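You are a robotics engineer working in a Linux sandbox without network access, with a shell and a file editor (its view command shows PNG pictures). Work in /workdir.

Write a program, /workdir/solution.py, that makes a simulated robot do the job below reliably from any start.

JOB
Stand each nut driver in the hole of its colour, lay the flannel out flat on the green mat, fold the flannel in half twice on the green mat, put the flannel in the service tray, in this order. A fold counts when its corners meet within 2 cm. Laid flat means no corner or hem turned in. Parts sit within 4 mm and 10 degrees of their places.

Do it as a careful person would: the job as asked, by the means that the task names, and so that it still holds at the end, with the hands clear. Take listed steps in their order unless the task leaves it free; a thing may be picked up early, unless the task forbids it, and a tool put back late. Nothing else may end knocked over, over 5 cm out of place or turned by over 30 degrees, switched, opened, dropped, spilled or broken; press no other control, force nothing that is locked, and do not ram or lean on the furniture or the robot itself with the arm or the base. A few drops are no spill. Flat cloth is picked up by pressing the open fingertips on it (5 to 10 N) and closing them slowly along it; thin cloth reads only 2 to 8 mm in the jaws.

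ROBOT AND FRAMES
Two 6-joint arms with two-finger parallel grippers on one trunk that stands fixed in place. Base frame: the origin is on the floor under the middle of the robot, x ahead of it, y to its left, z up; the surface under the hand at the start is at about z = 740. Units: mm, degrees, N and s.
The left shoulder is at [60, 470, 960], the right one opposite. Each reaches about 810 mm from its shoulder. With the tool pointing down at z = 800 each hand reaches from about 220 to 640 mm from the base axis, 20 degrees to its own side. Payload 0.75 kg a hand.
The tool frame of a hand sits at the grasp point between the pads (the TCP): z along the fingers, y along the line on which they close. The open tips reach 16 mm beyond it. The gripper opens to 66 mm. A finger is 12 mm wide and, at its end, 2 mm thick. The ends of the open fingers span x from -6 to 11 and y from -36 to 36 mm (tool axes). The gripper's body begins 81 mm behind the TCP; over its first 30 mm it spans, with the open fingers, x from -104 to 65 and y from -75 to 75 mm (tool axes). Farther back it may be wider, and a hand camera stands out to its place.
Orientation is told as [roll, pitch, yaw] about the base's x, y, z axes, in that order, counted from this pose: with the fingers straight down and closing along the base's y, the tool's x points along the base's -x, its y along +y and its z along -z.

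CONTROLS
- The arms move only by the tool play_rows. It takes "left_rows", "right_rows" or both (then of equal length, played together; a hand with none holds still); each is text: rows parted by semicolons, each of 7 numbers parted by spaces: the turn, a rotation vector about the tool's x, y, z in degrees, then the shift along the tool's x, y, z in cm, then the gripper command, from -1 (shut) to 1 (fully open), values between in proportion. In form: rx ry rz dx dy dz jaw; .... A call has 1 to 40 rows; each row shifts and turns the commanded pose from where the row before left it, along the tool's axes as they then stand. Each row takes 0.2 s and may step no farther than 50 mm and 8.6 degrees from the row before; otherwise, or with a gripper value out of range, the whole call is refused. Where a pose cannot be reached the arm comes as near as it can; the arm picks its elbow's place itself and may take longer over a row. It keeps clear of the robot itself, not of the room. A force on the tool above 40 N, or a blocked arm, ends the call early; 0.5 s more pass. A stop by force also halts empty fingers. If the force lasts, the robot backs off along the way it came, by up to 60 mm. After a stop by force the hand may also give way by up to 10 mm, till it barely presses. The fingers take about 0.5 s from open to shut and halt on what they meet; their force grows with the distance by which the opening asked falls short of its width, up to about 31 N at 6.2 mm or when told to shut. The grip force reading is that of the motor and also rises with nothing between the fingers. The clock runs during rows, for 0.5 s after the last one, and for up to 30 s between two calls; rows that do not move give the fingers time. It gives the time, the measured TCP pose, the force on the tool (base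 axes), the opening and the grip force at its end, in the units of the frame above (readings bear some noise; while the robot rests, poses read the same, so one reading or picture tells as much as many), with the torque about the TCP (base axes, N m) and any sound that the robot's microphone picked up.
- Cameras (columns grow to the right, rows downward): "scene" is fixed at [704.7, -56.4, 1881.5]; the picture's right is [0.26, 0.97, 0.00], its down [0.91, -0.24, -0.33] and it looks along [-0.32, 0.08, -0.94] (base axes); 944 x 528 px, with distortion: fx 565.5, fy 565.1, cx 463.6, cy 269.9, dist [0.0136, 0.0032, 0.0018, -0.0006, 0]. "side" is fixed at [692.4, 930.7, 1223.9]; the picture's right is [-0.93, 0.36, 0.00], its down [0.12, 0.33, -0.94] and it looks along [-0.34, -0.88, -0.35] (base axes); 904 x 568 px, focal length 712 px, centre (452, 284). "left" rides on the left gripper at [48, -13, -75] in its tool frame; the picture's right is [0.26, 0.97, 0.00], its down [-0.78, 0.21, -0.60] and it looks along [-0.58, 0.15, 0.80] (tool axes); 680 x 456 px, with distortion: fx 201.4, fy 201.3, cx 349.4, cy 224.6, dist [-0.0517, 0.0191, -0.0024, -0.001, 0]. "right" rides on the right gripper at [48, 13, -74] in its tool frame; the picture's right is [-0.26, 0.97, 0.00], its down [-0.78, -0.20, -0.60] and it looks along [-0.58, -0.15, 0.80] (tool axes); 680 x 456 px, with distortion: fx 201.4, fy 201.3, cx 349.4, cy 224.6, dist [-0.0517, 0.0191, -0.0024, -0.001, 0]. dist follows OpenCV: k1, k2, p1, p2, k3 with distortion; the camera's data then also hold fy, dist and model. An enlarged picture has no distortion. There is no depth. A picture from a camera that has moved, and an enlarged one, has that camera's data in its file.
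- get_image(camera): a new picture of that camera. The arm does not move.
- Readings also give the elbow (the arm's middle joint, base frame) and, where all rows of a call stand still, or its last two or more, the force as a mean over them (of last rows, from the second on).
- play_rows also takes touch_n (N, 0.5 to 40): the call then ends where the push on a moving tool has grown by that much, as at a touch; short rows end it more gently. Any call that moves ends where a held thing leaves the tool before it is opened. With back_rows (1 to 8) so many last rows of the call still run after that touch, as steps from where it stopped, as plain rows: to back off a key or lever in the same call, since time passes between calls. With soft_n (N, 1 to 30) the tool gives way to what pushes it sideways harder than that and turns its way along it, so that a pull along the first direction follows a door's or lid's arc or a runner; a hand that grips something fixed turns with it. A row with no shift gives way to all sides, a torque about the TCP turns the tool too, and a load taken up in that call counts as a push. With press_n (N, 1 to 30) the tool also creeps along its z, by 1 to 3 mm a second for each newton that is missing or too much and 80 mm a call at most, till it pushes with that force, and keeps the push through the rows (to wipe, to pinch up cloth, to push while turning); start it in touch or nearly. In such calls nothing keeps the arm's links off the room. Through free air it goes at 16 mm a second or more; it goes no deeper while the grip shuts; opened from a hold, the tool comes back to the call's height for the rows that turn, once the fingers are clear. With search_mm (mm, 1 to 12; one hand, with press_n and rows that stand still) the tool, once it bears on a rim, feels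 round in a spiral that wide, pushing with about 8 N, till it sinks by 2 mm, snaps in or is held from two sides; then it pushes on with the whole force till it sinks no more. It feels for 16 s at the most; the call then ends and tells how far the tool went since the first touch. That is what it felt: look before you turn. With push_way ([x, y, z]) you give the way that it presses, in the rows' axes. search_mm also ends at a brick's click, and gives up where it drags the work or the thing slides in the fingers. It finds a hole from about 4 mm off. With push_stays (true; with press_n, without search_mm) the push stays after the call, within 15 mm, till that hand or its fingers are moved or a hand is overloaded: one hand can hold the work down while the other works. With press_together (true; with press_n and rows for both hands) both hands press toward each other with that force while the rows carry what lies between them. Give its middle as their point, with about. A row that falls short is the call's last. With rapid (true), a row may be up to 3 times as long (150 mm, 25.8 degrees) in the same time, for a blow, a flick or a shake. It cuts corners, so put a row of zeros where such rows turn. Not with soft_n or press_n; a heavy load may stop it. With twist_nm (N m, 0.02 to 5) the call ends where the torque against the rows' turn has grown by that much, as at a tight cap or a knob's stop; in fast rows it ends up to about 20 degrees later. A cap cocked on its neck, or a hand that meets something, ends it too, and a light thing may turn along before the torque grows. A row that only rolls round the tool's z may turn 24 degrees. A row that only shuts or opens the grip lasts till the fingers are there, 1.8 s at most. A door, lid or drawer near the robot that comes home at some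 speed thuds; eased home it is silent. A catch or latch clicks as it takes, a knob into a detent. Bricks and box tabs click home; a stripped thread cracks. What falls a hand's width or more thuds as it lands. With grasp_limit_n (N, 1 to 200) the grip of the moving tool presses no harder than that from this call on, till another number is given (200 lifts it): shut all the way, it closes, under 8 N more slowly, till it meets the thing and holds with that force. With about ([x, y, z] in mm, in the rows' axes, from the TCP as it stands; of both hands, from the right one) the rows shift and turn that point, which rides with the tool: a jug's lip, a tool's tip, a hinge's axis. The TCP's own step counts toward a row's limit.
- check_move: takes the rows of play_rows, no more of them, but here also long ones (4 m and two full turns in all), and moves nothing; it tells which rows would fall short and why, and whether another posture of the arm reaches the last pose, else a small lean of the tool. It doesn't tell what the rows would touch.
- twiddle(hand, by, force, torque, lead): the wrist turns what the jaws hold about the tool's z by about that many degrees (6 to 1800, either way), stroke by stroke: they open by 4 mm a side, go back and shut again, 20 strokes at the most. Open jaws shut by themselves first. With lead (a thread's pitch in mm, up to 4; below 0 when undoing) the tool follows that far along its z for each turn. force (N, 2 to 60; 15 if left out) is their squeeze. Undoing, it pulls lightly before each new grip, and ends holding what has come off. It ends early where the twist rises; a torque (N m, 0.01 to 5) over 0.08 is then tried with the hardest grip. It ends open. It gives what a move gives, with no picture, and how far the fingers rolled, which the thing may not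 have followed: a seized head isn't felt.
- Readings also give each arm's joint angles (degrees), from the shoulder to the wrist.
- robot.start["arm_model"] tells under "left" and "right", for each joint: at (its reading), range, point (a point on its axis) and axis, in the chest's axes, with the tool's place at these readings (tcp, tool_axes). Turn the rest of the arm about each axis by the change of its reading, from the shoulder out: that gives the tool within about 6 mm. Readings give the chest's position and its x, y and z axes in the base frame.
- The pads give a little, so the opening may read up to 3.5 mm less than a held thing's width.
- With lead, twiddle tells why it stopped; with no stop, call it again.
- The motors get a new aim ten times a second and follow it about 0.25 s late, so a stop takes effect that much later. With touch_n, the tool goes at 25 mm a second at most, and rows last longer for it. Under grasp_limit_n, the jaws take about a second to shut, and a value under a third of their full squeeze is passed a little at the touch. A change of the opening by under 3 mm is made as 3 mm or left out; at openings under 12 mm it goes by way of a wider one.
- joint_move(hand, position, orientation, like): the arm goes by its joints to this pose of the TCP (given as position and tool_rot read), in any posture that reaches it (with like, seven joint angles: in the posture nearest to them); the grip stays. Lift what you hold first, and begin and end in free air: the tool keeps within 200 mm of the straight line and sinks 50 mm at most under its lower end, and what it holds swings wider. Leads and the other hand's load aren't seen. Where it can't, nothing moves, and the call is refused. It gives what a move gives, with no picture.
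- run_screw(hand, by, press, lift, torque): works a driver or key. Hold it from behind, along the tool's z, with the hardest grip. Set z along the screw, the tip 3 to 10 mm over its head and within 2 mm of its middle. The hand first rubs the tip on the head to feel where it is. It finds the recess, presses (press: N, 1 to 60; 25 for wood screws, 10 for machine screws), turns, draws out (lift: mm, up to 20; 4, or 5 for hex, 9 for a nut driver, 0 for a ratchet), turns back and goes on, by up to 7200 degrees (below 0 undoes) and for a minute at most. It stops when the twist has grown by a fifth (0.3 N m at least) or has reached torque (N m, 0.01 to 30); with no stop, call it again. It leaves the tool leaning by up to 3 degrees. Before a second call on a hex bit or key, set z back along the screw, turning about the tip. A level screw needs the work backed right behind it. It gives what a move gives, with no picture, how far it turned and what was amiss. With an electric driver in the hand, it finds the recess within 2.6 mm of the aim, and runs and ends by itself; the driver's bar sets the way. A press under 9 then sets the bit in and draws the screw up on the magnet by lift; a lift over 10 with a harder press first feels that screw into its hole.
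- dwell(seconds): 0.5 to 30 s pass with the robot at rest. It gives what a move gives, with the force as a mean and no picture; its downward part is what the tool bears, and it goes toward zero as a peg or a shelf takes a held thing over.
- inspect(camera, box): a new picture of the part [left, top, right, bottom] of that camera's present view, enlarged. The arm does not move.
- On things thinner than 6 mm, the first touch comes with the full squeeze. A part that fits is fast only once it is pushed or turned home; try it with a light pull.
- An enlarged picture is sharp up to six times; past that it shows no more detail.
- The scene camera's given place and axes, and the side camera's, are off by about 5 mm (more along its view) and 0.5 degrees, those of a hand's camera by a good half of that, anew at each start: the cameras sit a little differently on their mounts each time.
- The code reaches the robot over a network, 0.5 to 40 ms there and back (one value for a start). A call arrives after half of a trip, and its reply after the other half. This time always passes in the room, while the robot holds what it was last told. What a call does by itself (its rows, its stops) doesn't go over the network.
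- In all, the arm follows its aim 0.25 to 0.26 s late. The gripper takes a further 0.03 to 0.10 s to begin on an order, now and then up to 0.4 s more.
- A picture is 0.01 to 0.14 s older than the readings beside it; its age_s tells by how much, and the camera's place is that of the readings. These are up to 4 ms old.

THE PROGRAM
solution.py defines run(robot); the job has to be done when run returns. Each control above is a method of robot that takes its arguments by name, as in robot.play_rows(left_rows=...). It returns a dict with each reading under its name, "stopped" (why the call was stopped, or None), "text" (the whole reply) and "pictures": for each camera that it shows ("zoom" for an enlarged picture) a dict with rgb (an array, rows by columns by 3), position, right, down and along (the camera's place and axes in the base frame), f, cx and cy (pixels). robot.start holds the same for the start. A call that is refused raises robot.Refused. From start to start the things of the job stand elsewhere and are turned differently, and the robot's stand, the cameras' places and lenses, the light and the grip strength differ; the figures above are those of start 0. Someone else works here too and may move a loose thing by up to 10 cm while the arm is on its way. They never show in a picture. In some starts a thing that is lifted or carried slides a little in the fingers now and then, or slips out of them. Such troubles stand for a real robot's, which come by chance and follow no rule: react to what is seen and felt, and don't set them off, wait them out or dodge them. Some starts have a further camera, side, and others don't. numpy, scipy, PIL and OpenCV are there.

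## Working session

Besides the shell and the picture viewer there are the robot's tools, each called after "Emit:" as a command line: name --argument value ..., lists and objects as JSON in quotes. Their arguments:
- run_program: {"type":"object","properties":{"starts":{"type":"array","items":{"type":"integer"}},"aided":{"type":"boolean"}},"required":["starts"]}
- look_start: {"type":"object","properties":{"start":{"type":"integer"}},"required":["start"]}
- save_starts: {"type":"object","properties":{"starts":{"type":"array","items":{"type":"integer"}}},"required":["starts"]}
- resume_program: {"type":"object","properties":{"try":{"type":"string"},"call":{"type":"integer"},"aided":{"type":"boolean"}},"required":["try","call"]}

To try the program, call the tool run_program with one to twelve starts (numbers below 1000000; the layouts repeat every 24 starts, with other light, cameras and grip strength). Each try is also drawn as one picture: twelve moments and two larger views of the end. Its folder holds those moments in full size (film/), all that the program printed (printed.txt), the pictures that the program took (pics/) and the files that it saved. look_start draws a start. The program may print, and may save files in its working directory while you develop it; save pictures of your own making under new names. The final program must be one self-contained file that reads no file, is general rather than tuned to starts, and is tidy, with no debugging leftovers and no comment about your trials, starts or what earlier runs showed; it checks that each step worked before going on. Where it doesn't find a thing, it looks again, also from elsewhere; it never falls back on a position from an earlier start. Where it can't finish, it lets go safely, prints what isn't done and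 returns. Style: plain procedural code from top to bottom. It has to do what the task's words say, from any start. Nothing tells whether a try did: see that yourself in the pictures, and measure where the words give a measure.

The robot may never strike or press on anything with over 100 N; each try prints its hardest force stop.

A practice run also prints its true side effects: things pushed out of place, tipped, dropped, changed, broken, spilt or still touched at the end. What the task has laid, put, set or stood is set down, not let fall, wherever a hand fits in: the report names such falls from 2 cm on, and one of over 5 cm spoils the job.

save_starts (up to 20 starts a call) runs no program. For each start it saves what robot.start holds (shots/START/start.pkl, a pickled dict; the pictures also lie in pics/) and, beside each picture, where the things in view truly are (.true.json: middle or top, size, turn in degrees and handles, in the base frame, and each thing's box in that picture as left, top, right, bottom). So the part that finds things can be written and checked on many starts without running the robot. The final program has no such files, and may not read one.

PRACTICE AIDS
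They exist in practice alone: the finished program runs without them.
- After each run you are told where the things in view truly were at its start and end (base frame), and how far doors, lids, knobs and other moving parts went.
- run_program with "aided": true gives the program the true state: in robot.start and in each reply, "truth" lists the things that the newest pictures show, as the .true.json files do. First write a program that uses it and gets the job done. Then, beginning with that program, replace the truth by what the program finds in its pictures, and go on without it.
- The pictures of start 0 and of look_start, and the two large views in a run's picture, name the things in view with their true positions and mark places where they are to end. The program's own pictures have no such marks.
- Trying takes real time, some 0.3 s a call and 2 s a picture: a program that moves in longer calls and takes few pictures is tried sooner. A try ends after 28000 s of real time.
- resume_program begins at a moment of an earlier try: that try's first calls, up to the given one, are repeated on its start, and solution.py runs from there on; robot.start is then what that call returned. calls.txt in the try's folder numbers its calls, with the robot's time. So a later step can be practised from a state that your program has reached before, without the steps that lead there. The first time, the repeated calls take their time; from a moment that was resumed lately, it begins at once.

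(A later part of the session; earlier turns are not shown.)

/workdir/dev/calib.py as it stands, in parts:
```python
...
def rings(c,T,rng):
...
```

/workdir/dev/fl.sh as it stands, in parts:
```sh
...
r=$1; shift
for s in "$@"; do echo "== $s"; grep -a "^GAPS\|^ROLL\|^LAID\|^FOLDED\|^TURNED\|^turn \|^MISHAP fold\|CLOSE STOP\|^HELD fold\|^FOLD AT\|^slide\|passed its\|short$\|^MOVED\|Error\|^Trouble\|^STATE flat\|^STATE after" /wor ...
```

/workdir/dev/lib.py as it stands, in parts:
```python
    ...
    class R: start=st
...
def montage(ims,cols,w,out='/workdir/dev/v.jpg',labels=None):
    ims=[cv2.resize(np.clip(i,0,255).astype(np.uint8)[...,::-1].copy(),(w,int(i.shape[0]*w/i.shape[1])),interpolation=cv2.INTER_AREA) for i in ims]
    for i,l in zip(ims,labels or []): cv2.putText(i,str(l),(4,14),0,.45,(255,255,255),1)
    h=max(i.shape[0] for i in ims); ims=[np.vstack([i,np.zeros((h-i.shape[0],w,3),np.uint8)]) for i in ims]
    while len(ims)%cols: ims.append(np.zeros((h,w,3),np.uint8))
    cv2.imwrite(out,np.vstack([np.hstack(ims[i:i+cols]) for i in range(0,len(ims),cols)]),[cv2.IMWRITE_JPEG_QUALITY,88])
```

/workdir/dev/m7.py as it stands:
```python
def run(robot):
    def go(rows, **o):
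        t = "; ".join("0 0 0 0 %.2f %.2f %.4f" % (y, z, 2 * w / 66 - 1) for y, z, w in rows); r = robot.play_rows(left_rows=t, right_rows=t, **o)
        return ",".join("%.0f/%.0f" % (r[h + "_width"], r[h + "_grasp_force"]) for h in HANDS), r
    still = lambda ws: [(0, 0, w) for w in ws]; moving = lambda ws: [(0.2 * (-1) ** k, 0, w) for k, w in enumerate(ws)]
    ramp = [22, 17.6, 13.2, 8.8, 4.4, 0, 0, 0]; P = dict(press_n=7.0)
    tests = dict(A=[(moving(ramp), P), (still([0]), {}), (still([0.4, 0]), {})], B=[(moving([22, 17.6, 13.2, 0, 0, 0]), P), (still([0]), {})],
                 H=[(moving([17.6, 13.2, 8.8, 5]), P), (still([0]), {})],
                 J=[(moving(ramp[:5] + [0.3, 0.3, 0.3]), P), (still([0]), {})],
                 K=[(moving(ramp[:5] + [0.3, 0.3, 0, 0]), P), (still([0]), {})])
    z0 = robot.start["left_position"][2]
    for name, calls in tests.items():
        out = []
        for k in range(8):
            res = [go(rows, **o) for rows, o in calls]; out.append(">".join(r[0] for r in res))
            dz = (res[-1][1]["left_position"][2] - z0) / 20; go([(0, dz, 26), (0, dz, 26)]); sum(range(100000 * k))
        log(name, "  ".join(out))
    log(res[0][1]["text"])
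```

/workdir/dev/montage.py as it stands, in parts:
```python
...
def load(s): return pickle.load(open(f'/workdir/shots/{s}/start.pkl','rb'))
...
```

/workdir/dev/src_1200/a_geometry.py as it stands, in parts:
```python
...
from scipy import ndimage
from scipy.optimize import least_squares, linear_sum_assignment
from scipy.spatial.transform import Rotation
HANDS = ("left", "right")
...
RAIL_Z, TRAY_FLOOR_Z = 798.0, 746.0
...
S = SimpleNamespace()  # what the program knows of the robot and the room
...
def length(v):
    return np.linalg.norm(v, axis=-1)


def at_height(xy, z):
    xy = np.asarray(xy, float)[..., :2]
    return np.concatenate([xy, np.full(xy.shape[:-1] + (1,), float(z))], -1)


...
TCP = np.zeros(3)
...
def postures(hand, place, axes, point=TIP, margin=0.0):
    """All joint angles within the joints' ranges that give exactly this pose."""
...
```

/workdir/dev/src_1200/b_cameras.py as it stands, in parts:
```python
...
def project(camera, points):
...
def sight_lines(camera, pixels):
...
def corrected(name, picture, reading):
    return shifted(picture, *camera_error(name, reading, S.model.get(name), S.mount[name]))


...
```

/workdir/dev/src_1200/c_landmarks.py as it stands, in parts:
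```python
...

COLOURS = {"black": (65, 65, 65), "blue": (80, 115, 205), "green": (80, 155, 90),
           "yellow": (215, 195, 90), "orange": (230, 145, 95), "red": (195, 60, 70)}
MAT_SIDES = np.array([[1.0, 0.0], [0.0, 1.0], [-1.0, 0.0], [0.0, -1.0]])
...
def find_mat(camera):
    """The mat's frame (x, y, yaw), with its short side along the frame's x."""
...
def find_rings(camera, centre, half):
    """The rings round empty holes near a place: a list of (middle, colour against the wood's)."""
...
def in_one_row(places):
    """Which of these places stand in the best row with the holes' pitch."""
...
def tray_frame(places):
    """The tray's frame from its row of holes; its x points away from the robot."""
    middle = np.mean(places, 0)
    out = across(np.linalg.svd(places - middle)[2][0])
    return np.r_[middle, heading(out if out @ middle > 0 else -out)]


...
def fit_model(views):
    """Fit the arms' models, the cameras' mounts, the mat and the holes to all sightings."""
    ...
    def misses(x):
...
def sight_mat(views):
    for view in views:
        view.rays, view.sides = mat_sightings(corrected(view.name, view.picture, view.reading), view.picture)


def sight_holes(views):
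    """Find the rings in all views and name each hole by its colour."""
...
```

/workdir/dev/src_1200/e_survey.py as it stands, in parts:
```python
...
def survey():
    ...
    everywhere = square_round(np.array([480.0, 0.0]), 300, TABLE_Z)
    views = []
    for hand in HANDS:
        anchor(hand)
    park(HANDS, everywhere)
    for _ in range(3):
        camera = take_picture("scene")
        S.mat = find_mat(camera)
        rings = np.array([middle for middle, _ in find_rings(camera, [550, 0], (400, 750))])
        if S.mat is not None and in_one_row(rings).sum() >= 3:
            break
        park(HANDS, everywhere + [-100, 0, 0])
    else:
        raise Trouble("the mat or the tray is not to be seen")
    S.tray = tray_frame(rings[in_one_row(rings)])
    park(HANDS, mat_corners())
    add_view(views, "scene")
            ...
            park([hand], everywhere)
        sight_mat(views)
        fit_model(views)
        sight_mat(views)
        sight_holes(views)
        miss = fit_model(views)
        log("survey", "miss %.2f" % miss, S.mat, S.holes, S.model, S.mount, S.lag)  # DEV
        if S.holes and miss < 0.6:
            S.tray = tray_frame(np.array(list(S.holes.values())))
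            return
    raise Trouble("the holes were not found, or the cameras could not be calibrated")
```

View /workdir/dev/v.jpg

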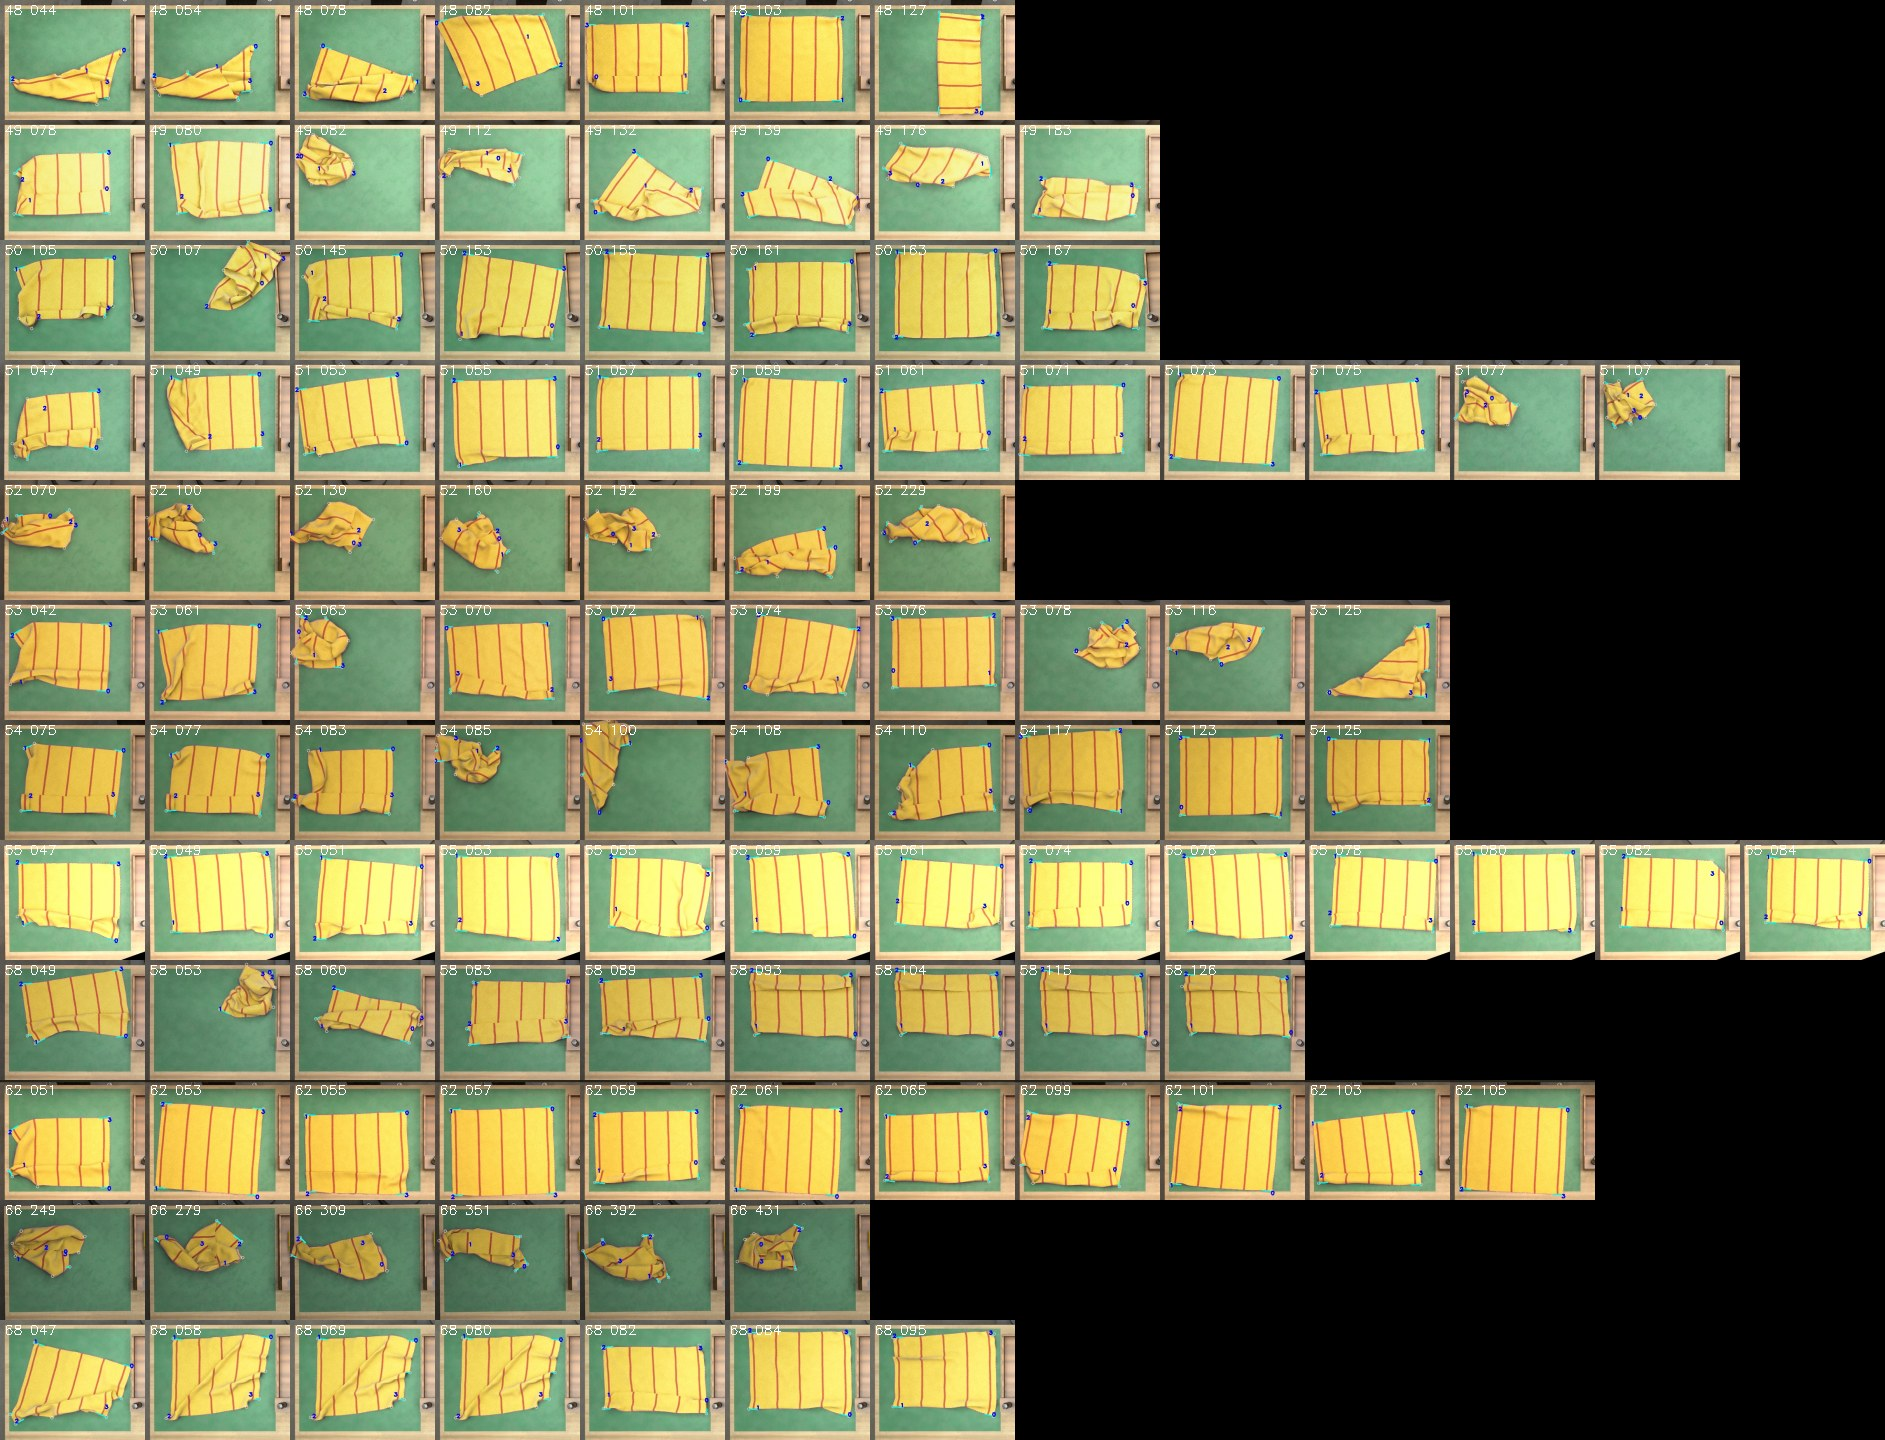

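```bash
cd /workdir; for s in 66 55 50; do echo == $s; grep -a "^survey" runs/091_start$s/log.txt | sed 's/array//g' | cut -c1-700; done; grep -a "^survey" runs/091_start*/log.txt | cut -c1-50; grep -a "^look\|^FAILED\|^lying" runs/091_start66/log.txt | sed 's/array//g; s/namespace//g' | cut -c1-200 | head -12
```

```text
== 66
survey miss 0.12 [ 482.3 -268.1    0.7] {'black': ([573.3,  13.2]), 'blue': ([579.1, -40.7]), 'green': ([572.6,  65.5]), 'yellow': ([572. , 117.4]), 'orange': ([571. , 221.7]), 'red': ([571.4, 170. ])} {'left': ([  1.2,   4.3,  -3.8,  -4.6,  -6.6,   0.6,   4.3, -24.7, -17.8,   1.2,  -0.9]), 'right': ([-0.6, -0.3, -0.5,  4.1,  1.6,  1.1, -1.2,  0.6, -0.3,  0.2,  0.6])} {'left': ([ 16. , -64. , -46.8,  -0.2,   1.8,  -0. ]), 'right': ([ 1.9, -0.8, -1.7, -0.3, -0.2,  0. ]), 'scene': ([-5.6,  2.6, -1.2,  0.2,  0.1,  0.3])} {'left': ([[-0.2, -1.6, -0.7, -0.1, -0.1, -0.4],
== 55
survey miss 0.07 [ 591.3 -174.     0.5] {'black': ([682.3, 107.3]), 'blue': ([681.8, 159.5]), 'green': ([681.4, 211.5]), 'yellow': ([680.7, 315.4]), 'orange': ([681. , 263.5]), 'red': ([679.6, 367.4])} {'left': ([ 0.3, -0. ,  0.1,  0.2,  1.6,  2.3,  1. ,  0.3,  1.2, -0.1,  0.1]), 'right': ([ 0.2, -0.4,  0.1,  0.9, -0.7, -3.1,  0.5, -1.2,  0.7, -0.1,  0.3])} {'left': ([-2.4, -0.9,  3.6, -0.1, -0.2,  0. ]), 'right': ([ 0.1,  1.6,  2.2, -0.1,  0.1, -0. ]), 'scene': ([-4. ,  2. , -2.6,  0.2,  0.2, -0.2])} {'left': ([[-0.2, -1.9, -1.5, -0.2,  0.1, -0.1],
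== 50
survey miss 0.08 [ 442.  -330.6   -0.2] {'black': ([536.5, -51.3]), 'blue': ([536.6,   0.7]), 'green': ([536.7,  52.7]), 'yellow': ([537. , 104.7]), 'orange': ([537.2, 156.8]), 'red': ([537.3, 208.9])} {'left': ([ 0.3, -0.6, -0.5, -1.6, -0.6, -2.1, -1.2, -0.4, -2.5,  0.2,  0.5]), 'right': ([ 0.4,  0.1, -0.6, -1.7,  0.1, -3.2,  0.2,  0.8, -1.1, -0.2,  0.1])} {'left': ([-0.1,  1.6,  4.3, -0.3, -0.2, -0. ]), 'right': ([-1.8,  1.7, -2. , -0.2, -0.1, -0. ]), 'scene': ([ 2.2, -0.7,  3.8, -0.1,  0.2, -0.2])} {'left': ([[-0.2, -1.6, -1.5, -0.1, -0.2, -0.3],
runs/091_start48/log.txt:survey miss 0.08 [ 438.6 
runs/091_start49/log.txt:survey miss 0.12 [ 489.8 
runs/091_start50/log.txt:survey miss 0.08 [ 442.  
runs/091_start51/log.txt:survey miss 0.08 [491.3 -
runs/091_start52/log.txt:survey miss 0.09 [489.2 -
runs/091_start53/log.txt:survey miss 0.06 [ 539.8 
runs/091_start54/log.txt:survey miss 0.08 [ 440.3 
runs/091_start55/log.txt:survey miss 0.07 [ 591.3 
runs/091_start58/log.txt:survey miss 0.12 [ 492. -
runs/091_start62/log.txt:survey miss 0.10 [384.6  
runs/091_start66/log.txt:survey miss 0.12 [ 482.3 
runs/091_start68/log.txt:survey miss 0.07 [ 444.7 
lying {'black': ([408.1, 118.3, 756.3,   0.4]), 'blue': ([407. , 210.6, 756.3,   0.6]), 'green': ([407.2, 164.5, 756.3,   0.8]), 'yellow': ([409.1,  26.5, 756.3,   0.7]), 'orange': ([405.8, 259.6, 750
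look black (score=np.float32(0.22392666), middle=([408.1, 118.3, 756.3]), heading=np.float64(0.44114487434779903)) None
lying {'black': ([408.1, 118.3, 756.3,   0.4]), 'blue': ([406.9, 210.6, 756.3,   0.7]), 'green': ([407.2, 164.5, 756.3,   0.8]), 'yellow': ([409.1,  26.5, 756.3,   0.7]), 'orange': ([405.8, 259.6, 750
look black (score=np.float32(0.22503865), middle=([408.1, 118.3, 756.3]), heading=np.float64(0.44459482149900964)) None
lying {'black': ([408.1, 118.3, 756.3,   0.5]), 'blue': ([406.9, 210.6, 756.3,   0.6]), 'green': ([407.1, 164.5, 756.3,   0.9]), 'yellow': ([409.1,  26.5, 756.3,   0.6]), 'orange': ([405.8, 259.6, 750
look black (score=np.float32(0.22518562), middle=([408.1, 118.3, 756.3]), heading=np.float64(0.4952779934106104)) None
lying {'black': ([408.1, 118.3, 756.3,   0.5]), 'blue': ([406.9, 210.6, 756.3,   0.6]), 'green': ([407.2, 164.5, 756.3,   0.8]), 'yellow': ([409.1,  26.5, 756.3,   0.6]), 'orange': ([405.7, 259.6, 750
look black (score=np.float32(0.22365908), middle=([408.1, 118.3, 756.3]), heading=np.float64(0.45352072461150783)) None
look blue (score=np.float32(0.70613426), middle=([406.9, 210.6, 756.3]), heading=np.float64(0.6101411383406798)) None
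lying {'black': ([408.1, 118.3, 756.3,   0.5]), 'blue': ([406.9, 210.6, 756.3,   0.6]), 'green': ([407.2, 164.5, 756.3,   0.9]), 'yellow': ([409.1,  26.5, 756.3,   0.6]), 'orange': ([405.8, 259.6, 750
look blue (score=np.float32(0.7054683), middle=([406.9, 210.6, 756.3]), heading=np.float64(0.635454954031502)) None
lying {'black': ([408.1, 118.3, 756.3,   0.5]), 'blue': ([407. , 210.6, 756.3,   0.6]), 'green': ([407.2, 164.5, 756.3,   0.9]), 'yellow': ([409.1,  26.5, 756.3,   0.7]), 'orange': ([405.8, 259.6, 750
```

```bash
cd /workdir; sed -n 60,229p src/c_landmarks.py
```

```text
            best = (votes, np.r_[about_z(turn)[:2, :2] @ middle, turn])
    return best[1] if best[0] > 40 else None


def outline_on_table(camera, pixels, outward):
    along = outward[:, ::-1] * [-1, 1]
    places, beside, beyond = (meet_level(camera["position"], sight_lines(camera, p), TABLE_Z)[:, :2]
                              for p in (pixels, pixels + along, pixels + outward))
    ways = unit(beside - places)[:, ::-1] * [-1, 1]
    return places, ways * np.sign(np.sum(ways * (beyond - places), 1))[:, None]


def mat_sightings(camera, picture):
    """Sight lines of the uncorrected picture to the mat's sides, with the side of each."""
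    pixels, outward = mat_outline(picture)
    if len(pixels) < 5:
        return np.zeros((0, 3)), np.zeros(0, int)
    places, ways = outline_on_table(camera, pixels, outward)
    match = to_frame(np.array([0, 0, S.mat[2]]), ways) @ MAT_SIDES.T
    side = match.argmax(1)
    miss = np.sum(to_frame(S.mat, places) * MAT_SIDES[side], 1) - MAT_HALF[side % 2]
    good = (match.max(1) > 0.93) & (np.abs(miss) < 0.3 * length(at_height(places, TABLE_Z) - camera["position"]))
    if S.tray is not None:
        rays = sight_lines(camera, pixels)
        for z in (TABLE_Z + 30, RAIL_Z):
            good &= ~within(S.tray, TRAY_OUTSIDE, meet_level(camera["position"], rays, z), 6)
    return sight_lines(picture, pixels)[good], side[good]


def band_mean(view, inner, outer):
    """Mean colour and its scatter in a ring round each cell of a top view."""
    radius = np.hypot(*np.mgrid[-outer:outer + 1, -outer:outer + 1])
    kernel = ((radius >= inner) & (radius <= outer)).astype(np.float32)
    kernel /= kernel.sum()
    mean = cv2.filter2D(view, -1, kernel)
    scatter = cv2.filter2D(view * view, -1, kernel) - mean * mean
    return mean, np.sqrt(np.maximum(scatter.sum(-1), 0))


def ring_middle(camera, guess):
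    """The middle of a coloured ring from its outer edge, or None where too little is seen."""
    middle = np.array(guess[:2], float)
    spokes = direction(np.arange(0, 360, 7.5)).T
    radii = np.arange(RING_RADIUS - 5, RING_RADIUS + 5.1, 0.5)
    image = camera["rgb"].astype(np.float32)
    for _ in range(3):
        points = at_height(middle + radii[:, None] * spokes[:, None], RAIL_Z)
        profile = sample(image, project(camera, points))
        inner, outer = profile[:, :4].mean(1), profile[:, -4:].mean(1)
        paint, wood = np.median(inner, 0), np.median(outer, 0)
        contrast = length(paint - wood)
        good = ((length(inner - paint) < 0.5 * contrast) & (length(outer - wood) < 0.6 * contrast)
                & in_picture(camera, points).all(1))
        if good.sum() < 22 or contrast < 20:
            return None
        span = inner - outer
        share = np.sum((profile - outer[:, None]) * span[:, None], -1) / (length(span)[:, None] ** 2 + 1)
        edge = radii[0] - 0.25 + 0.5 * np.clip(share, -0.1, 1.1).sum(1)
        fit = least_squares(lambda x: np.r_[spokes[good] @ x[:2] + x[2] - edge[good], x[2] - RING_RADIUS],
                            [0, 0, RING_RADIUS], loss="soft_l1", f_scale=0.4)
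        middle += fit.x[:2]
    return middle if abs(fit.x[2] - RING_RADIUS) < 1.5 and np.median(np.abs(fit.fun)) < 0.7 else None


def find_rings(camera, centre, half):
    """The rings round empty holes near a place: a list of (middle, colour against the wood's)."""
    view, places, _ = top_view(camera, centre, np.add(half, 24), RAIL_Z)
    core, _ = band_mean(view, 0, 3)
    paint, mottle = band_mean(view, 9, 13)
    wood, grain = band_mean(view, 19, 22)
    score = np.minimum(length(paint - wood), 2 * length(paint - core)) / (mottle + 0.5 * grain + 10)
    score[(core.max(-1) > 0.85 * paint.max(-1)) | (wood[..., 0] < wood[..., 2])] = 0
    peaks = np.argwhere((score == ndimage.maximum_filter(score, 31)) & (score > 0.6))
    rings = []
    for i, j in sorted(peaks, key=lambda ij: -score[tuple(ij)])[:12]:
        middle = ring_middle(camera, places[i, j])
        if middle is not None:
            rings.append((middle, np.log(paint[i, j] + 8) - np.log(wood[i, j] + 8)))
    return rings


def in_one_row(places):
    """Which of these places stand in the best row with the holes' pitch."""
    rows = [np.zeros(len(places), bool)]
    for a in places:
        for b in places:
            if 0.8 < length(b - a) / HOLE_PITCH < 2.2:
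                local = to_frame(np.r_[a, heading(b - a)], places)
                rows.append((np.abs(local[:, 1]) < 10) & (np.abs(wrap(local[:, 0], HOLE_PITCH)) < 13))
    return max(rows, key=np.sum)


def tray_frame(places):
    """The tray's frame from its row of holes; its x points away from the robot."""
    middle = np.mean(places, 0)
    out = across(np.linalg.svd(places - middle)[2][0])
    return np.r_[middle, heading(out if out @ middle > 0 else -out)]


# ---------------------------------------------------------------- calibration

def fit_model(views):
    """Fit the arms' models, the cameras' mounts, the mat and the holes to all sightings."""
    names = list(S.holes)
    arm = np.r_[1.2, 0.6, 0.6, 3.0, 2.0, 3.0, [4.0] * 3, [0.4] * 2, [3.0] * 3, [0.3] * 3]
    spread = np.r_[arm, arm, [6.0] * 3, [0.5] * 3]

    def unpack(x):
        model = {"left": x[0:11], "right": x[17:28]}
        mount = {"left": x[11:17], "right": x[28:34], "scene": x[34:40]}
        return model, mount, x[40:43], dict(zip(names, x[43:].reshape(-1, 2)))

    def misses(x):
        model, mount, mat, holes = unpack(x)
        normals = MAT_SIDES @ about_z(mat[2])[:2, :2].T
        anchors = at_height(mat[:2] + normals * np.tile(MAT_HALF, 2)[:, None], TABLE_Z)
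        runs = at_height(normals[:, ::-1] * [-1, 1], 0)
        out = [0.6 * x[:40] / spread]
        for view in views:
            rotation, shift = camera_error(view.name, view.reading, model.get(view.name), mount[view.name])
            eye = rotation @ view.picture["position"] + shift
            planes = unit(np.cross(anchors - eye, runs))[view.sides]
            sharpness = 200.0 if view.name in HANDS else 500.0
            out.append(sharpness * np.sum(planes * (view.rays @ rotation.T), 1))
            for colour, ray in view.rings.items():
                out.append(3 * sharpness * (unit(at_height(holes[colour], RAIL_Z) - eye) - rotation @ ray))
        return np.concatenate(out)

    x = np.r_[S.model["left"], S.mount["left"], S.model["right"], S.mount["right"], S.mount["scene"],
              S.mat, np.ravel([S.holes[name] for name in names])]
    for scale in (6.0, 1.0):
        fit = least_squares(misses, x, loss="cauchy", f_scale=scale, x_scale="jac", max_nfev=25, ftol=1e-4)
        x = fit.x
    S.model, S.mount, S.mat, S.holes = unpack(x)
    return np.median(np.abs(fit.fun))


def sight_mat(views):
    for view in views:
        view.rays, view.sides = mat_sightings(corrected(view.name, view.picture, view.reading), view.picture)


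def sight_holes(views):
    """Find the rings in all views and name each hole by its colour."""
    holes = []
    for view in views:
        view.rings = {}
        camera = corrected(view.name, view.picture, view.reading)
        if length(at_height(S.tray, RAIL_Z) - camera["position"]) > 2.5 * camera["f"] and view.name in HANDS:
            continue
        for middle, shade in find_rings(camera, S.tray, 200):
            seen = (middle, shade, view, sight_lines(view.picture, project(camera, at_height(middle, RAIL_Z)))[0])
            same = [hole for hole in holes if length(hole[0][0] - middle) < 20]
            same[0].append(seen) if same else holes.append([seen])
    holes = sorted(holes, key=len, reverse=True)
    places = np.array([np.median([seen[0] for seen in hole], 0) for hole in holes])
    kept = np.flatnonzero(in_one_row(places))[:len(COLOURS)]
    S.holes = {}
    if len(kept) < len(COLOURS):
        return
    shades = [np.average([seen[1] for seen in holes[i]], 0, [4 if seen[2].name in HANDS else 1 for seen in holes[i]])
              for i in kept]
    cost = -np.array(shades) @ (np.eye(3) - 0.25) @ np.log(list(COLOURS.values())).T
    log("shades", np.array(shades) * 100)  # DEV
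    for i, colour in zip(kept[np.argsort(linear_sum_assignment(cost)[1])], COLOURS):
        S.holes[colour] = places[i]
        for _, _, view, ray in holes[i]:
            view.rings[colour] = ray
```

```bash
cd /workdir; for s in 55 66 48 62; do grep -a -A5 "^shades" runs/091_start$s/log.txt | head -6 | tr -d '\n'; echo; done; ls runs/091_start66/pics | head -50 | tr '\n' ' '; cat runs/091_start66/pics/$(ls runs/091_start66/pics | grep json | sed -n 5p) | head -c 700; grep -l "fit_model" dev/*.py
```

```text
shades [[  8.5  24.7  32.3] [  7.6  27.8  46.8] [-48.3  21.6   4.2] [-51.6  -1.1  53.7] [-79.8 -72.7 -56.4] [  2.8 -36.7  -8.8]]
shades [[-76.  -29.1 -26.3] [-24.   22.5  49.8] [-16.6  26.1   9.7] [ 22.7   4.9  12. ] [-60.6  -5.3  69.4] [ 18.4  17.8  13.5]]
shades [[ 38.8  26.3   1.6] [-54.9   7.2  82.3] [-56.6  32.1   8. ] [ 23.5 -49.2 -29. ] [ 40.4  62.    6.9] [-69.9 -58.5 -41.5]]
shades [[ 24.2  54.9  41.2] [-70.5  -2.5  78. ] [-63.9  30.    4.4] [ 17.3 -48.9 -22.9] [ 18.2  25.   17.1] [-85.6 -65.4 -39.6]]
000_left.json 000_left.png 000_right.json 000_right.png 000_scene.json 000_scene.png 000_side.json 000_side.png 006_scene.json 006_scene.png 007_scene.json 007_scene.png 009_left.json 009_left.png 012_left.json 012_left.png 015_left.json 015_left.png 018_left.json 018_left.png 020_left.json 020_left.png 023_left.json 023_left.png 025_left.json 025_left.png 029_left.json 029_left.png 031_left.json 031_left.png 035_right.json 035_right.png 037_right.json 037_right.png 041_right.json 041_right.png 044_right.json 044_right.png 046_right.json 046_right.png 049_right.json 049_right.png 051_right.json 051_right.png 055_right.json 055_right.png 061_zoom.json 061_zoom.png 064_left.json 064_left.png {"position": [570.5, -323.4, 1908.6], "right": [0.7576, 0.6527, 0.0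], "down": [0.639, -0.7418, -0.2033], "along": [-0.1327, 0.154, -0.9791], "f": 503.6, "cx": 463.6, "cy": 269.9, "fy": 503.2, "dist": [0.0136, 0.0032, 0.0018, -0.0006, 0], "model": "radial", "age_s": 0.103}dev/t3.py
dev/t4.py
```

```bash
cd /workdir; cat > dev/t48.py <<'E'
exec(open('/workdir/dev/lib.py').read())
ims=[];ls=[]
for s in (55,66):
    fs=sorted(glob.glob(f'/workdir/runs/091_start{s}/pics/*.png'))
    fs=[f for f in fs if '007' <= os.path.basename(f)[:3] <= '032']
    for f in fs[:10]: ims.append(cv2.imread(f)[...,::-1]); ls.append(f'{s} '+os.path.basename(f))
montage(ims,5,380,labels=ls)
E
python3 dev/t48.py
```

```text
(no output)
```

View /workdir/dev/v.jpg

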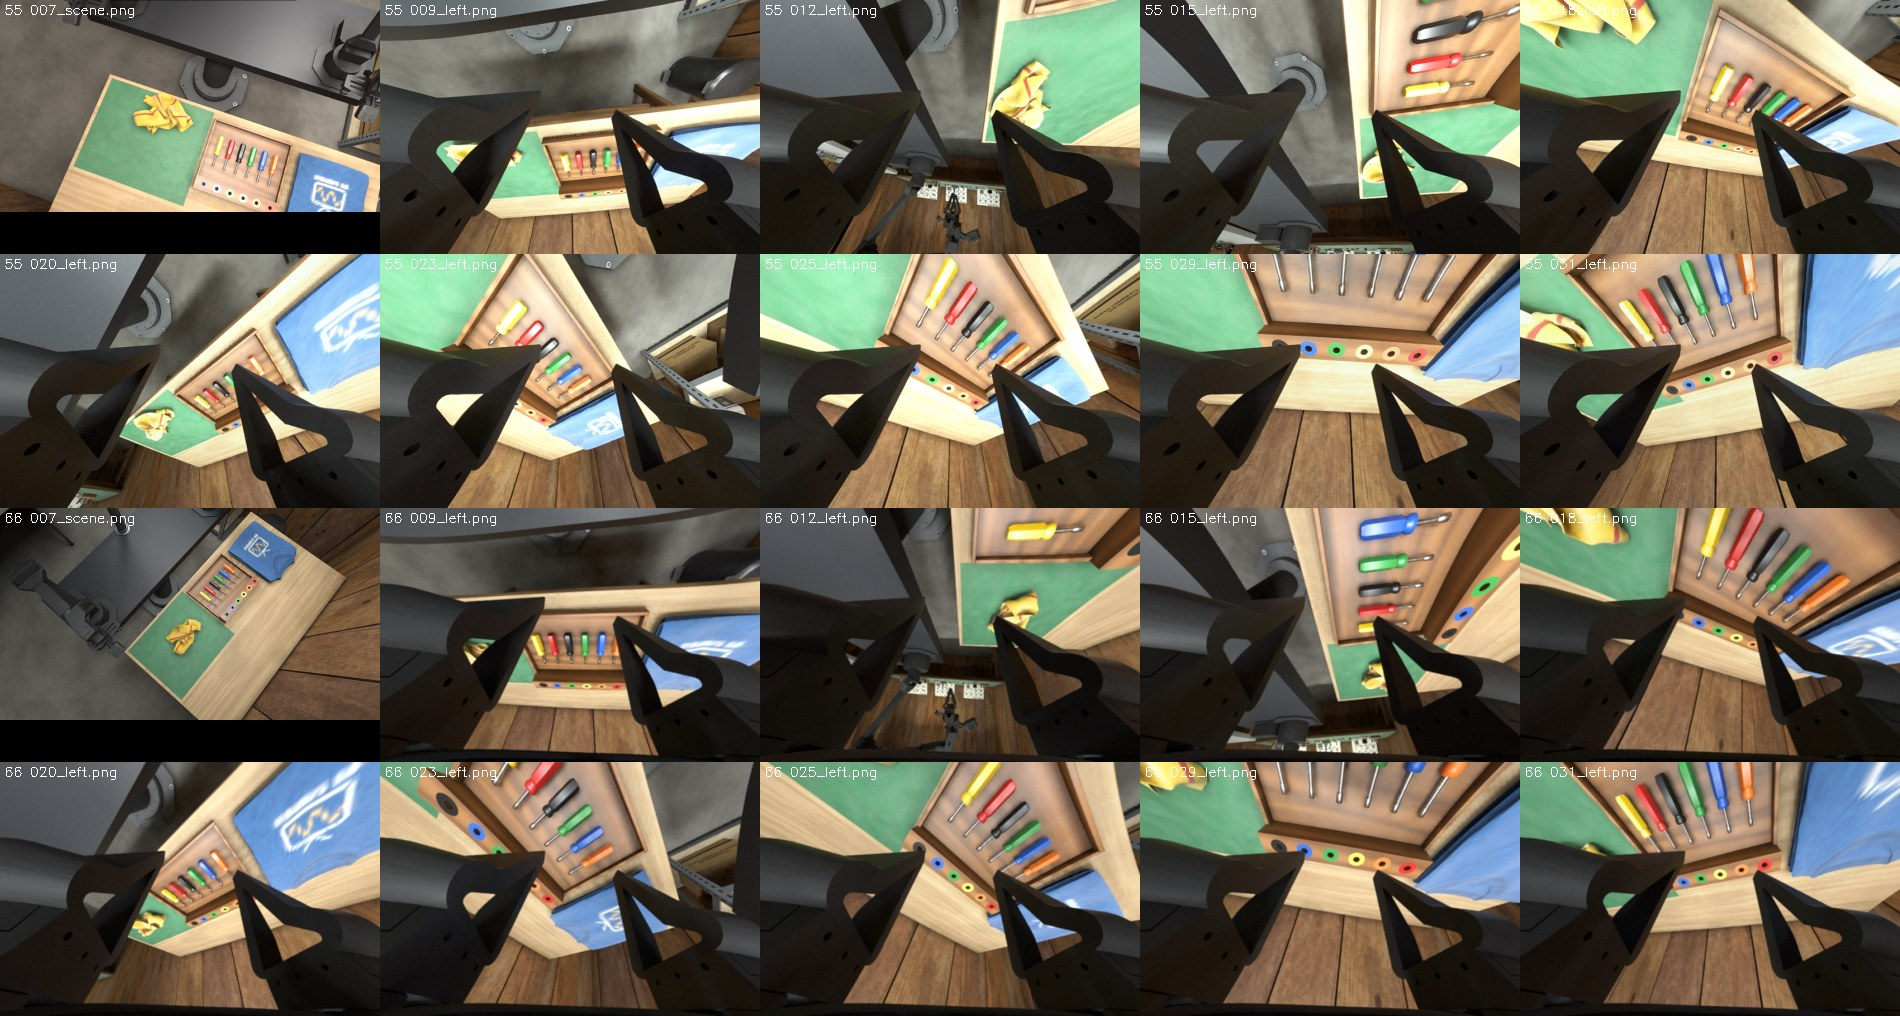

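```bash
cd /workdir; cat > dev/t49.py <<'E'
# replay the survey offline: t49.py RUN starts...
exec(open('/workdir/dev/lib.py').read())
def pic(f):
    d=json.load(open(f[:-4]+'.json')); d={k:(np.array(v,float) if isinstance(v,list) else v) for k,v in d.items()}; d['rgb']=np.ascontiguousarray(cv2.imread(f)[...,::-1]); return d
log=lambda *a: V and print(*a)
V=os.environ.get('V')
for s in sys.argv[2:]:
    d=f'/workdir/runs/{sys.argv[1]}_start{s}/'; st=pickle.load(open(glob.glob(d+'after0.pkl')[0] if os.path.exists(d+'after0.pkl') else d+'surveyed.pkl','rb')); vars(S).update(st); old=dict(S.holes)
    S.model={h:np.zeros(11) for h in HANDS}; S.mount={n:np.zeros(6) for n in HANDS+('scene',)}; S.holes={}
    fs=sorted(glob.glob(d+'pics/*.png'),key=lambda f:int(os.path.basename(f).split('_')[0])); fs=[f for f in fs if not os.path.basename(f).startswith('000')]; fs=fs[:[i for i,f in enumerate(fs) if 'zoom' in f][0]]
    cam=pic(fs[0]); S.tray=None; S.mat=find_mat(cam); rings=np.array([r[0] for r in find_rings(cam,[550,0],(400,750))]); S.tray=tray_frame(rings[in_one_row(rings)]); views=[]
    for f in fs[1:]:
        n=f[:-4].split('_')[-1]; p=pic(f); q=None
        if n!='scene':
            L=S.lens[n]; R=np.array([p['right'],p['down'],p['along']]).T@np.array([L['right'],L['down'],L['along']]); u,_,vt=np.linalg.svd(R); R=u@vt; pos=p['position']-R@L['position']
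            q=max(postures(n,pos,R,TCP,-20),key=lambda q:q[4])
        views.append(SimpleNamespace(name=n,picture=p,reading=q,rings={}))
    t0=time.time(); res=calibrate(views) if 'calibrate' in globals() else None
    if res is None:
        sight_mat(views); fit_model(views); log(S.model,S.mount,[(v.name[0],np.bincount(v.sides,minlength=4).tolist()) for v in views]); sight_mat(views); sight_holes(views); res=fit_model(views)
    print(s,res,'%.0fs'%(time.time()-t0),'order',''.join(c[:3]+' ' for c in sorted(S.holes,key=lambda c:S.holes[c][1])),'vs old %.1f'%length(np.mean(list(S.holes.values()),0)-np.mean(list(old.values()),0)),'mounts',S.mount['left'][:3],S.mount['right'][:3],'rings',sum(len(v.rings) for v in views))
E
V=1 python3 dev/t49.py 091 66
```

```text
{'left': array([ 0.9,  7.6, -6.5, -4.9, -8.4,  1. ,  2.9, -0.6,  0.3,  0.7, -0.5]), 'right': array([-0.5, -0.5, -0.4,  4. ,  1.6,  1.1, -1. , -0.9, -0.1,  0.1,  0.7])} {'left': array([  2.4, -71. , -32.1,  -0.3,   3.5,  -0. ]), 'right': array([ 1.9, -0.7, -1.8, -0.3, -0.2,  0. ]), 'scene': array([-3.8,  3.9, -2.3,  0.1,  0.2,  0.4])} [('s', [31, 5, 29, 25]), ('l', [3, 0, 0, 0]), ('l', [27, 1, 28, 3]), ('l', [3, 0, 19, 0]), ('l', [34, 0, 0, 0]), ('l', [10, 0, 1, 3]), ('l', [0, 0, 0, 0]), ('l', [39, 0, 0, 0]), ('l', [5, 0, 0, 0]), ('l', [5, 0, 0, 0]), ('r', [20, 5, 33, 50]), ('r', [42, 0, 11, 61]), ('r', [33, 11, 46, 23]), ('r', [42, 14, 21, 0]), ('r', [29, 6, 58, 19]), ('r', [39, 15, 39, 0]), ('r', [29, 17, 0, 9]), ('r', [20, 0, 41, 30])]
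shades [[-76.  -28.8 -26.1]
 [-24.1  22.5  50. ]
 [-16.6  26.1   9.8]
 [ 22.6   4.8  12. ]
 [-60.   -4.3  70.3]
 [ 18.4  17.7  13.5]]
66 0.11457002714637121 11s order blu bla gre yel red ora  vs old 1.6 mounts [ 16.4 -64.3 -46.2] [ 1.9 -0.8 -1.7] rings 33
```

```bash
cd /workdir; python3 - <<'E'
p='/workdir/src/c_landmarks.py'; t=open(p).read()
t=t.replace('''    """Fit the arms' models, the cameras' mounts, the mat and the holes to all sightings."""''','''    """Fit the arms' models, the cameras' mounts, the mat and the holes to all sightings; returns whether they agree."""''')
t=t.replace('''    def misses(x):
''','''    def misses(x, scale):
''').replace('''        out = [0.6 * x[:40] / spread]
''','''        out = []
''').replace('''        return np.concatenate(out)

''','''        out = np.concatenate(out)
        return np.r_[0.6 * x[:40] / spread, np.sign(out) * scale * np.sqrt(np.log1p((out / scale) ** 2))]

''').replace('''    for scale in (6.0, 1.0):
        fit = least_squares(misses, x, loss="cauchy", f_scale=scale, x_scale="jac", max_nfev=25, ftol=1e-4)
''','''    for scale in (3.0, 1.0):
        fit = least_squares(misses, x, x_scale="jac", max_nfev=25, ftol=1e-4, args=(scale,))
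''').replace('''    return np.median(np.abs(fit.fun))
''','''    log("fit", np.median(np.abs(fit.fun)), np.abs(x[:40] / spread).max(), np.abs(x[:40] / spread).argmax())  # DEV
    return np.median(np.abs(fit.fun)) < 0.6 and np.abs(x[:40] / spread).max() < 5
''')
t=t.replace('''    """The rings round empty holes near a place: a list of (middle, colour against the wood's)."""''','''    """The rings round empty holes near a place: a list of (middle, hue counted from purple, brightness against the wood)."""''')
t=t.replace('''            rings.append((middle, np.log(paint[i, j] + 8) - np.log(wood[i, j] + 8)))''','''            hue = cv2.cvtColor(paint[i:i + 1, j:j + 1], cv2.COLOR_RGB2HSV)[0, 0, 0]
            rings.append((middle, (hue + 60) % 360, paint[i, j].max() / wood[i, j].max()))''')
a=t.index('def sight_holes')
t=t[:a]+'''def sight_holes(views):
    """Find the rings in all views, and name the holes: the darkest is black, the others follow the rainbow."""
    holes = []
    for view in views:
        view.rings = {}
        camera = corrected(view.name, view.picture, view.reading)
        if length(at_height(S.tray, RAIL_Z) - camera["position"]) > 2.5 * camera["f"] and view.name in HANDS:
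            continue
        for middle, hue, brightness in find_rings(camera, S.tray, 200):
            seen = SimpleNamespace(view=view, values=np.r_[middle, hue, brightness],
                                   ray=sight_lines(view.picture, project(camera, at_height(middle, RAIL_Z)))[0])
            same = [hole for hole in holes if length(hole[0].values[:2] - middle) < 24]
            same[0].append(seen) if same else holes.append([seen])
    holes = sorted(holes, key=len, reverse=True)
    usual = np.array([np.median([seen.values for seen in hole], 0) for hole in holes]).reshape(-1, 4)
    kept = np.flatnonzero(in_one_row(usual[:, :2]))[:len(COLOURS)]
    S.holes = {}
    if len(kept) == len(COLOURS):
        usual[kept[usual[kept, 3].argmin()], 2] = 360
        log("shades", usual[kept].tolist() and usual[kept][np.argsort(usual[kept, 1]), 2:].T * [[1], [100]], "scatter", max(length(seen.values[:2] - usual[i, :2]) for i in kept for seen in holes[i]))  # DEV
        for i, colour in zip(kept[np.argsort(-usual[kept, 2])], COLOURS):
            S.holes[colour] = usual[i, :2]
            for seen in holes[i]:
                seen.view.rings[colour] = seen.ray


def calibrate(views):
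    """Fit to the mat, and then to the holes as well; returns whether all holes are known and everything agrees."""
    sight_mat(views)
    fit_model(views)
    for _ in range(2):
        sight_mat(views)
        sight_holes(views)
        agree = fit_model(views)
    return agree and bool(S.holes)
'''
t=t.replace('''COLOURS = {"black": (65, 65, 65), "blue": (80, 115, 205), "green": (80, 155, 90),
           "yellow": (215, 195, 90), "orange": (230, 145, 95), "red": (195, 60, 70)}''','''COLOURS = ("black", "blue", "green", "yellow", "orange", "red")''')
open(p,'w').write(t)
p='/workdir/src/e_survey.py'; t=open(p).read()
t=t.replace('''rings = np.array([middle for middle, _ in find_rings(camera, [550, 0], (400, 750))])''','''rings = np.array([ring[0] for ring in find_rings(camera, [550, 0], (400, 750))])''')
a=t.index('        sight_mat(views)'); b=t.index('            S.tray = tray_frame(np.array(list')
t=t[:a]+'''        if calibrate(views):
            log("survey", S.mat, S.holes, S.model, S.mount, S.lag)  # DEV
'''+t[b:]
open(p,'w').write(t)
p='/workdir/src/a_geometry.py'; t=open(p).read()
t=t.replace('least_squares, linear_sum_assignment','least_squares'); open(p,'w').write(t)
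E
grep -n "COLOURS\[" src/*.py; grep -n "linear_sum" src/*.py; (V=1 python3 dev/t49.py 091 66 55 48 49 50 51 > /tmp/a.txt &  V=1 python3 dev/t49.py 091 52 53 54 58 62 68 > /tmp/b.txt; wait); cat /tmp/a.txt /tmp/b.txt | tr -d '\n' | sed 's/rings \([0-9]*\)/rings \1\n/g' | sed 's/fit 0\.\([0-9][0-9]\)[0-9]* \([0-9]\.[0-9]\)[0-9]*/ fit .\1 \2/g; s/scatter \([0-9]*\.[0-9]\)[0-9]*/sc \1/g; s/  */ /g' | cut -c1-420
```

```text
fit 0.09800844203741416 11.965258039070662 12shades [[360. 279.6 185.4 146.9 104.1 66.2] [ 43.1 112.6 103.7 115.8 128.1 127.6]] sc 20.5 fit .10 6.1 7shades [[360. 278.8 185.8 119.8 90.6 64.6] [ 40.2 118.8 104. 122.3 129.5 120.3]] sc 15.1 fit .10 6.0 766 False 34s order bla blu gre yel ora red vs old 19.1 mounts [-2.4 -3.8 -2.3] [ 1.8 -0.6 -1.6] rings 51
 fit .06 1.0 22shades [[360. 274.4 182.1 119. 105.6 64. ] [ 42.7 103.7 103.5 106.8 104.8 102.7]] sc 2.9 fit .07 1.1 13shades [[360. 274.4 182.2 119. 105.6 63.9] [ 43.4 103.9 103.5 110.1 104.9 102.7]] sc 0.6 fit .07 1.1 1355 True 8s order bla blu gre yel ora red vs old 0.1 mounts [-2.4 -0.9 3.6] [0.1 1.5 2.1] rings 31
 fit .07 1.6 20shades [[360. 281.7 181.5 113.4 86.4 64.5] [ 50.9 143.5 103.4 156.3 147.8 129.5]] sc 1.1 fit .07 1.6 20shades [[360. 281.4 181.4 113.4 86.5 64.6] [ 52.4 140.9 103.4 156.3 148. 129.5]] sc 0.6 fit .07 1.6 2048 True 8s order bla blu gre yel ora red vs old 0.2 mounts [-1. 2.6 -0.5] [-0.3 0. -3.1] rings 40
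 fit .10 1.6 30shades [[360. 278.4 178.3 119.6 92.8 63.9] [ 40.9 113.7 103.3 121.1 119.3 112.5]] sc 5.0 fit .12 1.6 30shades [[360. 278.4 178.2 119.6 92.7 63.9] [ 40. 114. 103.4 121.1 119.2 112.8]] sc 3.7 fit .12 1.6 3049 True 15s order bla blu gre yel ora red vs old 0.2 mounts [0.6 0.8 3. ] [ 1.9 -0.4 4.9] rings 44
 fit .07 1.1 19shades [[360. 279.1 184.3 117.8 88.4 64. ] [ 34.6 125.4 105.8 148.6 142.6 127.7]] sc 4.6 fit .07 1.4 13shades [[360. 279. 184.3 117.7 88.4 63.9] [ 34.4 125.2 105.7 148.6 143.1 127.6]] sc 0.7 fit .07 1.4 1350 True 13s order bla blu gre yel ora red vs old 0.0 mounts [-0.1 1.6 4.3] [-1.8 1.8 -2.1] rings 68
 fit .07 1.9 15shades [[360. 280.5 187.5 119.6 89.7 62. ] [ 44.7 118.2 103.4 127.5 124.4 119.2]] sc 2.2 fit .08 1.8 15shades [[360. 280.5 187.5 119.6 89.7 62. ] [ 44.9 118.2 103.4 127.5 124.4 119.3]] sc 0.6 fit .08 1.8 1551 True 6s order bla blu gre yel ora red vs old 0.1 mounts [-0.4 4.1 4.6] [-0.6 -4.2 3.7] rings 36
 fit .07 1.5 5shades [[360. 281.1 179.2 114.7 88. 65.1] [ 41.5 115.4 100.5 139.3 134.5 120.5]] sc 6.5 fit .08 1.5 5shades [[360. 280.9 179.3 114.7 88. 65. ] [ 42. 115.9 100.5 139.4 134.6 120.3]] sc 1.8 fit .08 1.6 552 True 13s order bla blu gre yel ora red vs old 0.2 mounts [ 0.3 -0.1 1.2] [ 3.2 0.1 -3.2] rings 37
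 fit .04 1.6 11shades [[360. 284.4 178.1 114.4 85.3 62.1] [ 43. 121.3 98.1 127.8 127.9 123.9]] sc 1.3 fit .05 1.6 11shades [[360. 284.3 177.8 114.4 85.3 62.1] [ 41.6 121.5 98.2 127.8 128. 123.7]] sc 1.0 fit .05 1.6 1153 True 9s order bla blu gre yel ora red vs old 0.1 mounts [ 5.1 1.2 -1.8] [ 0. -0. 0.4] rings 41
 fit .06 1.7 30shades [[360. 280.3 182.8 114.1 87. 63.3] [ 34.6 128.4 104.7 156.2 146.2 131.7]] sc 3.2 fit .07 1.6 30shades [[360. 280.2 182.8 113.4 87. 63.2] [ 35.6 128.3 104.6 156.1 146.4 131.5]] sc 1.4 fit .07 1.7 3054 True 15s order bla blu gre yel ora red vs old 0.1 mounts [1.5 0.5 2.7] [-1.9 0. 5.1] rings 54
 fit .09 1.8 29shades [[360. 276.1 188. 119. 99.4 62. ] [ 36.7 113.1 105.4 111.2 111.4 108.1]] sc 9.8 fit .12 2.6 13shades [[360. 276.1 188.2 119.2 99.4 61.9] [ 37.5 113.1 105.4 110.8 111.1 108.2]] sc 2.9 fit .12 2.6 1358 True 18s order bla blu gre yel ora red vs old 0.2 mounts [ 4.7 0.9 -8.1] [-0.9 5.2 4.8] rings 59
 fit .09 1.7 15shades [[360. 281.6 182. 119.7 91.1 63.8] [ 39. 121. 99.9 124.2 122.5 115.2]] sc 2.5 fit .10 1.5 15shades [[360. 281.6 182. 119.7 91. 63.8] [ 39.2 120.8 99.8 124.2 121.8 114.8]] sc 1.5 fit .10 1.5 1562 True 11s order bla blu gre yel ora red vs old 0.0 mounts [3.4 0. 3.5] [ 3.3 2.3 -4.5] rings 40
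 fit .06 1.2 14shades [[360. 278.8 182. 117. 90.2 63.4] [ 38.8 121.7 102.5 133.5 128.2 126.6]] sc 1.7 fit .07 1.1 12shades [[360. 278.7 182.1 117. 90.2 63.4] [ 36.9 121.7 102.4 133.3 128.1 126.5]] sc 1.3 fit .07 1.1 1268 True 13s order bla blu gre yel ora red vs old 0.1 mounts [ 2.8 -3.4 0.9] [-0.5 1.5 -0.7] rings 61
```

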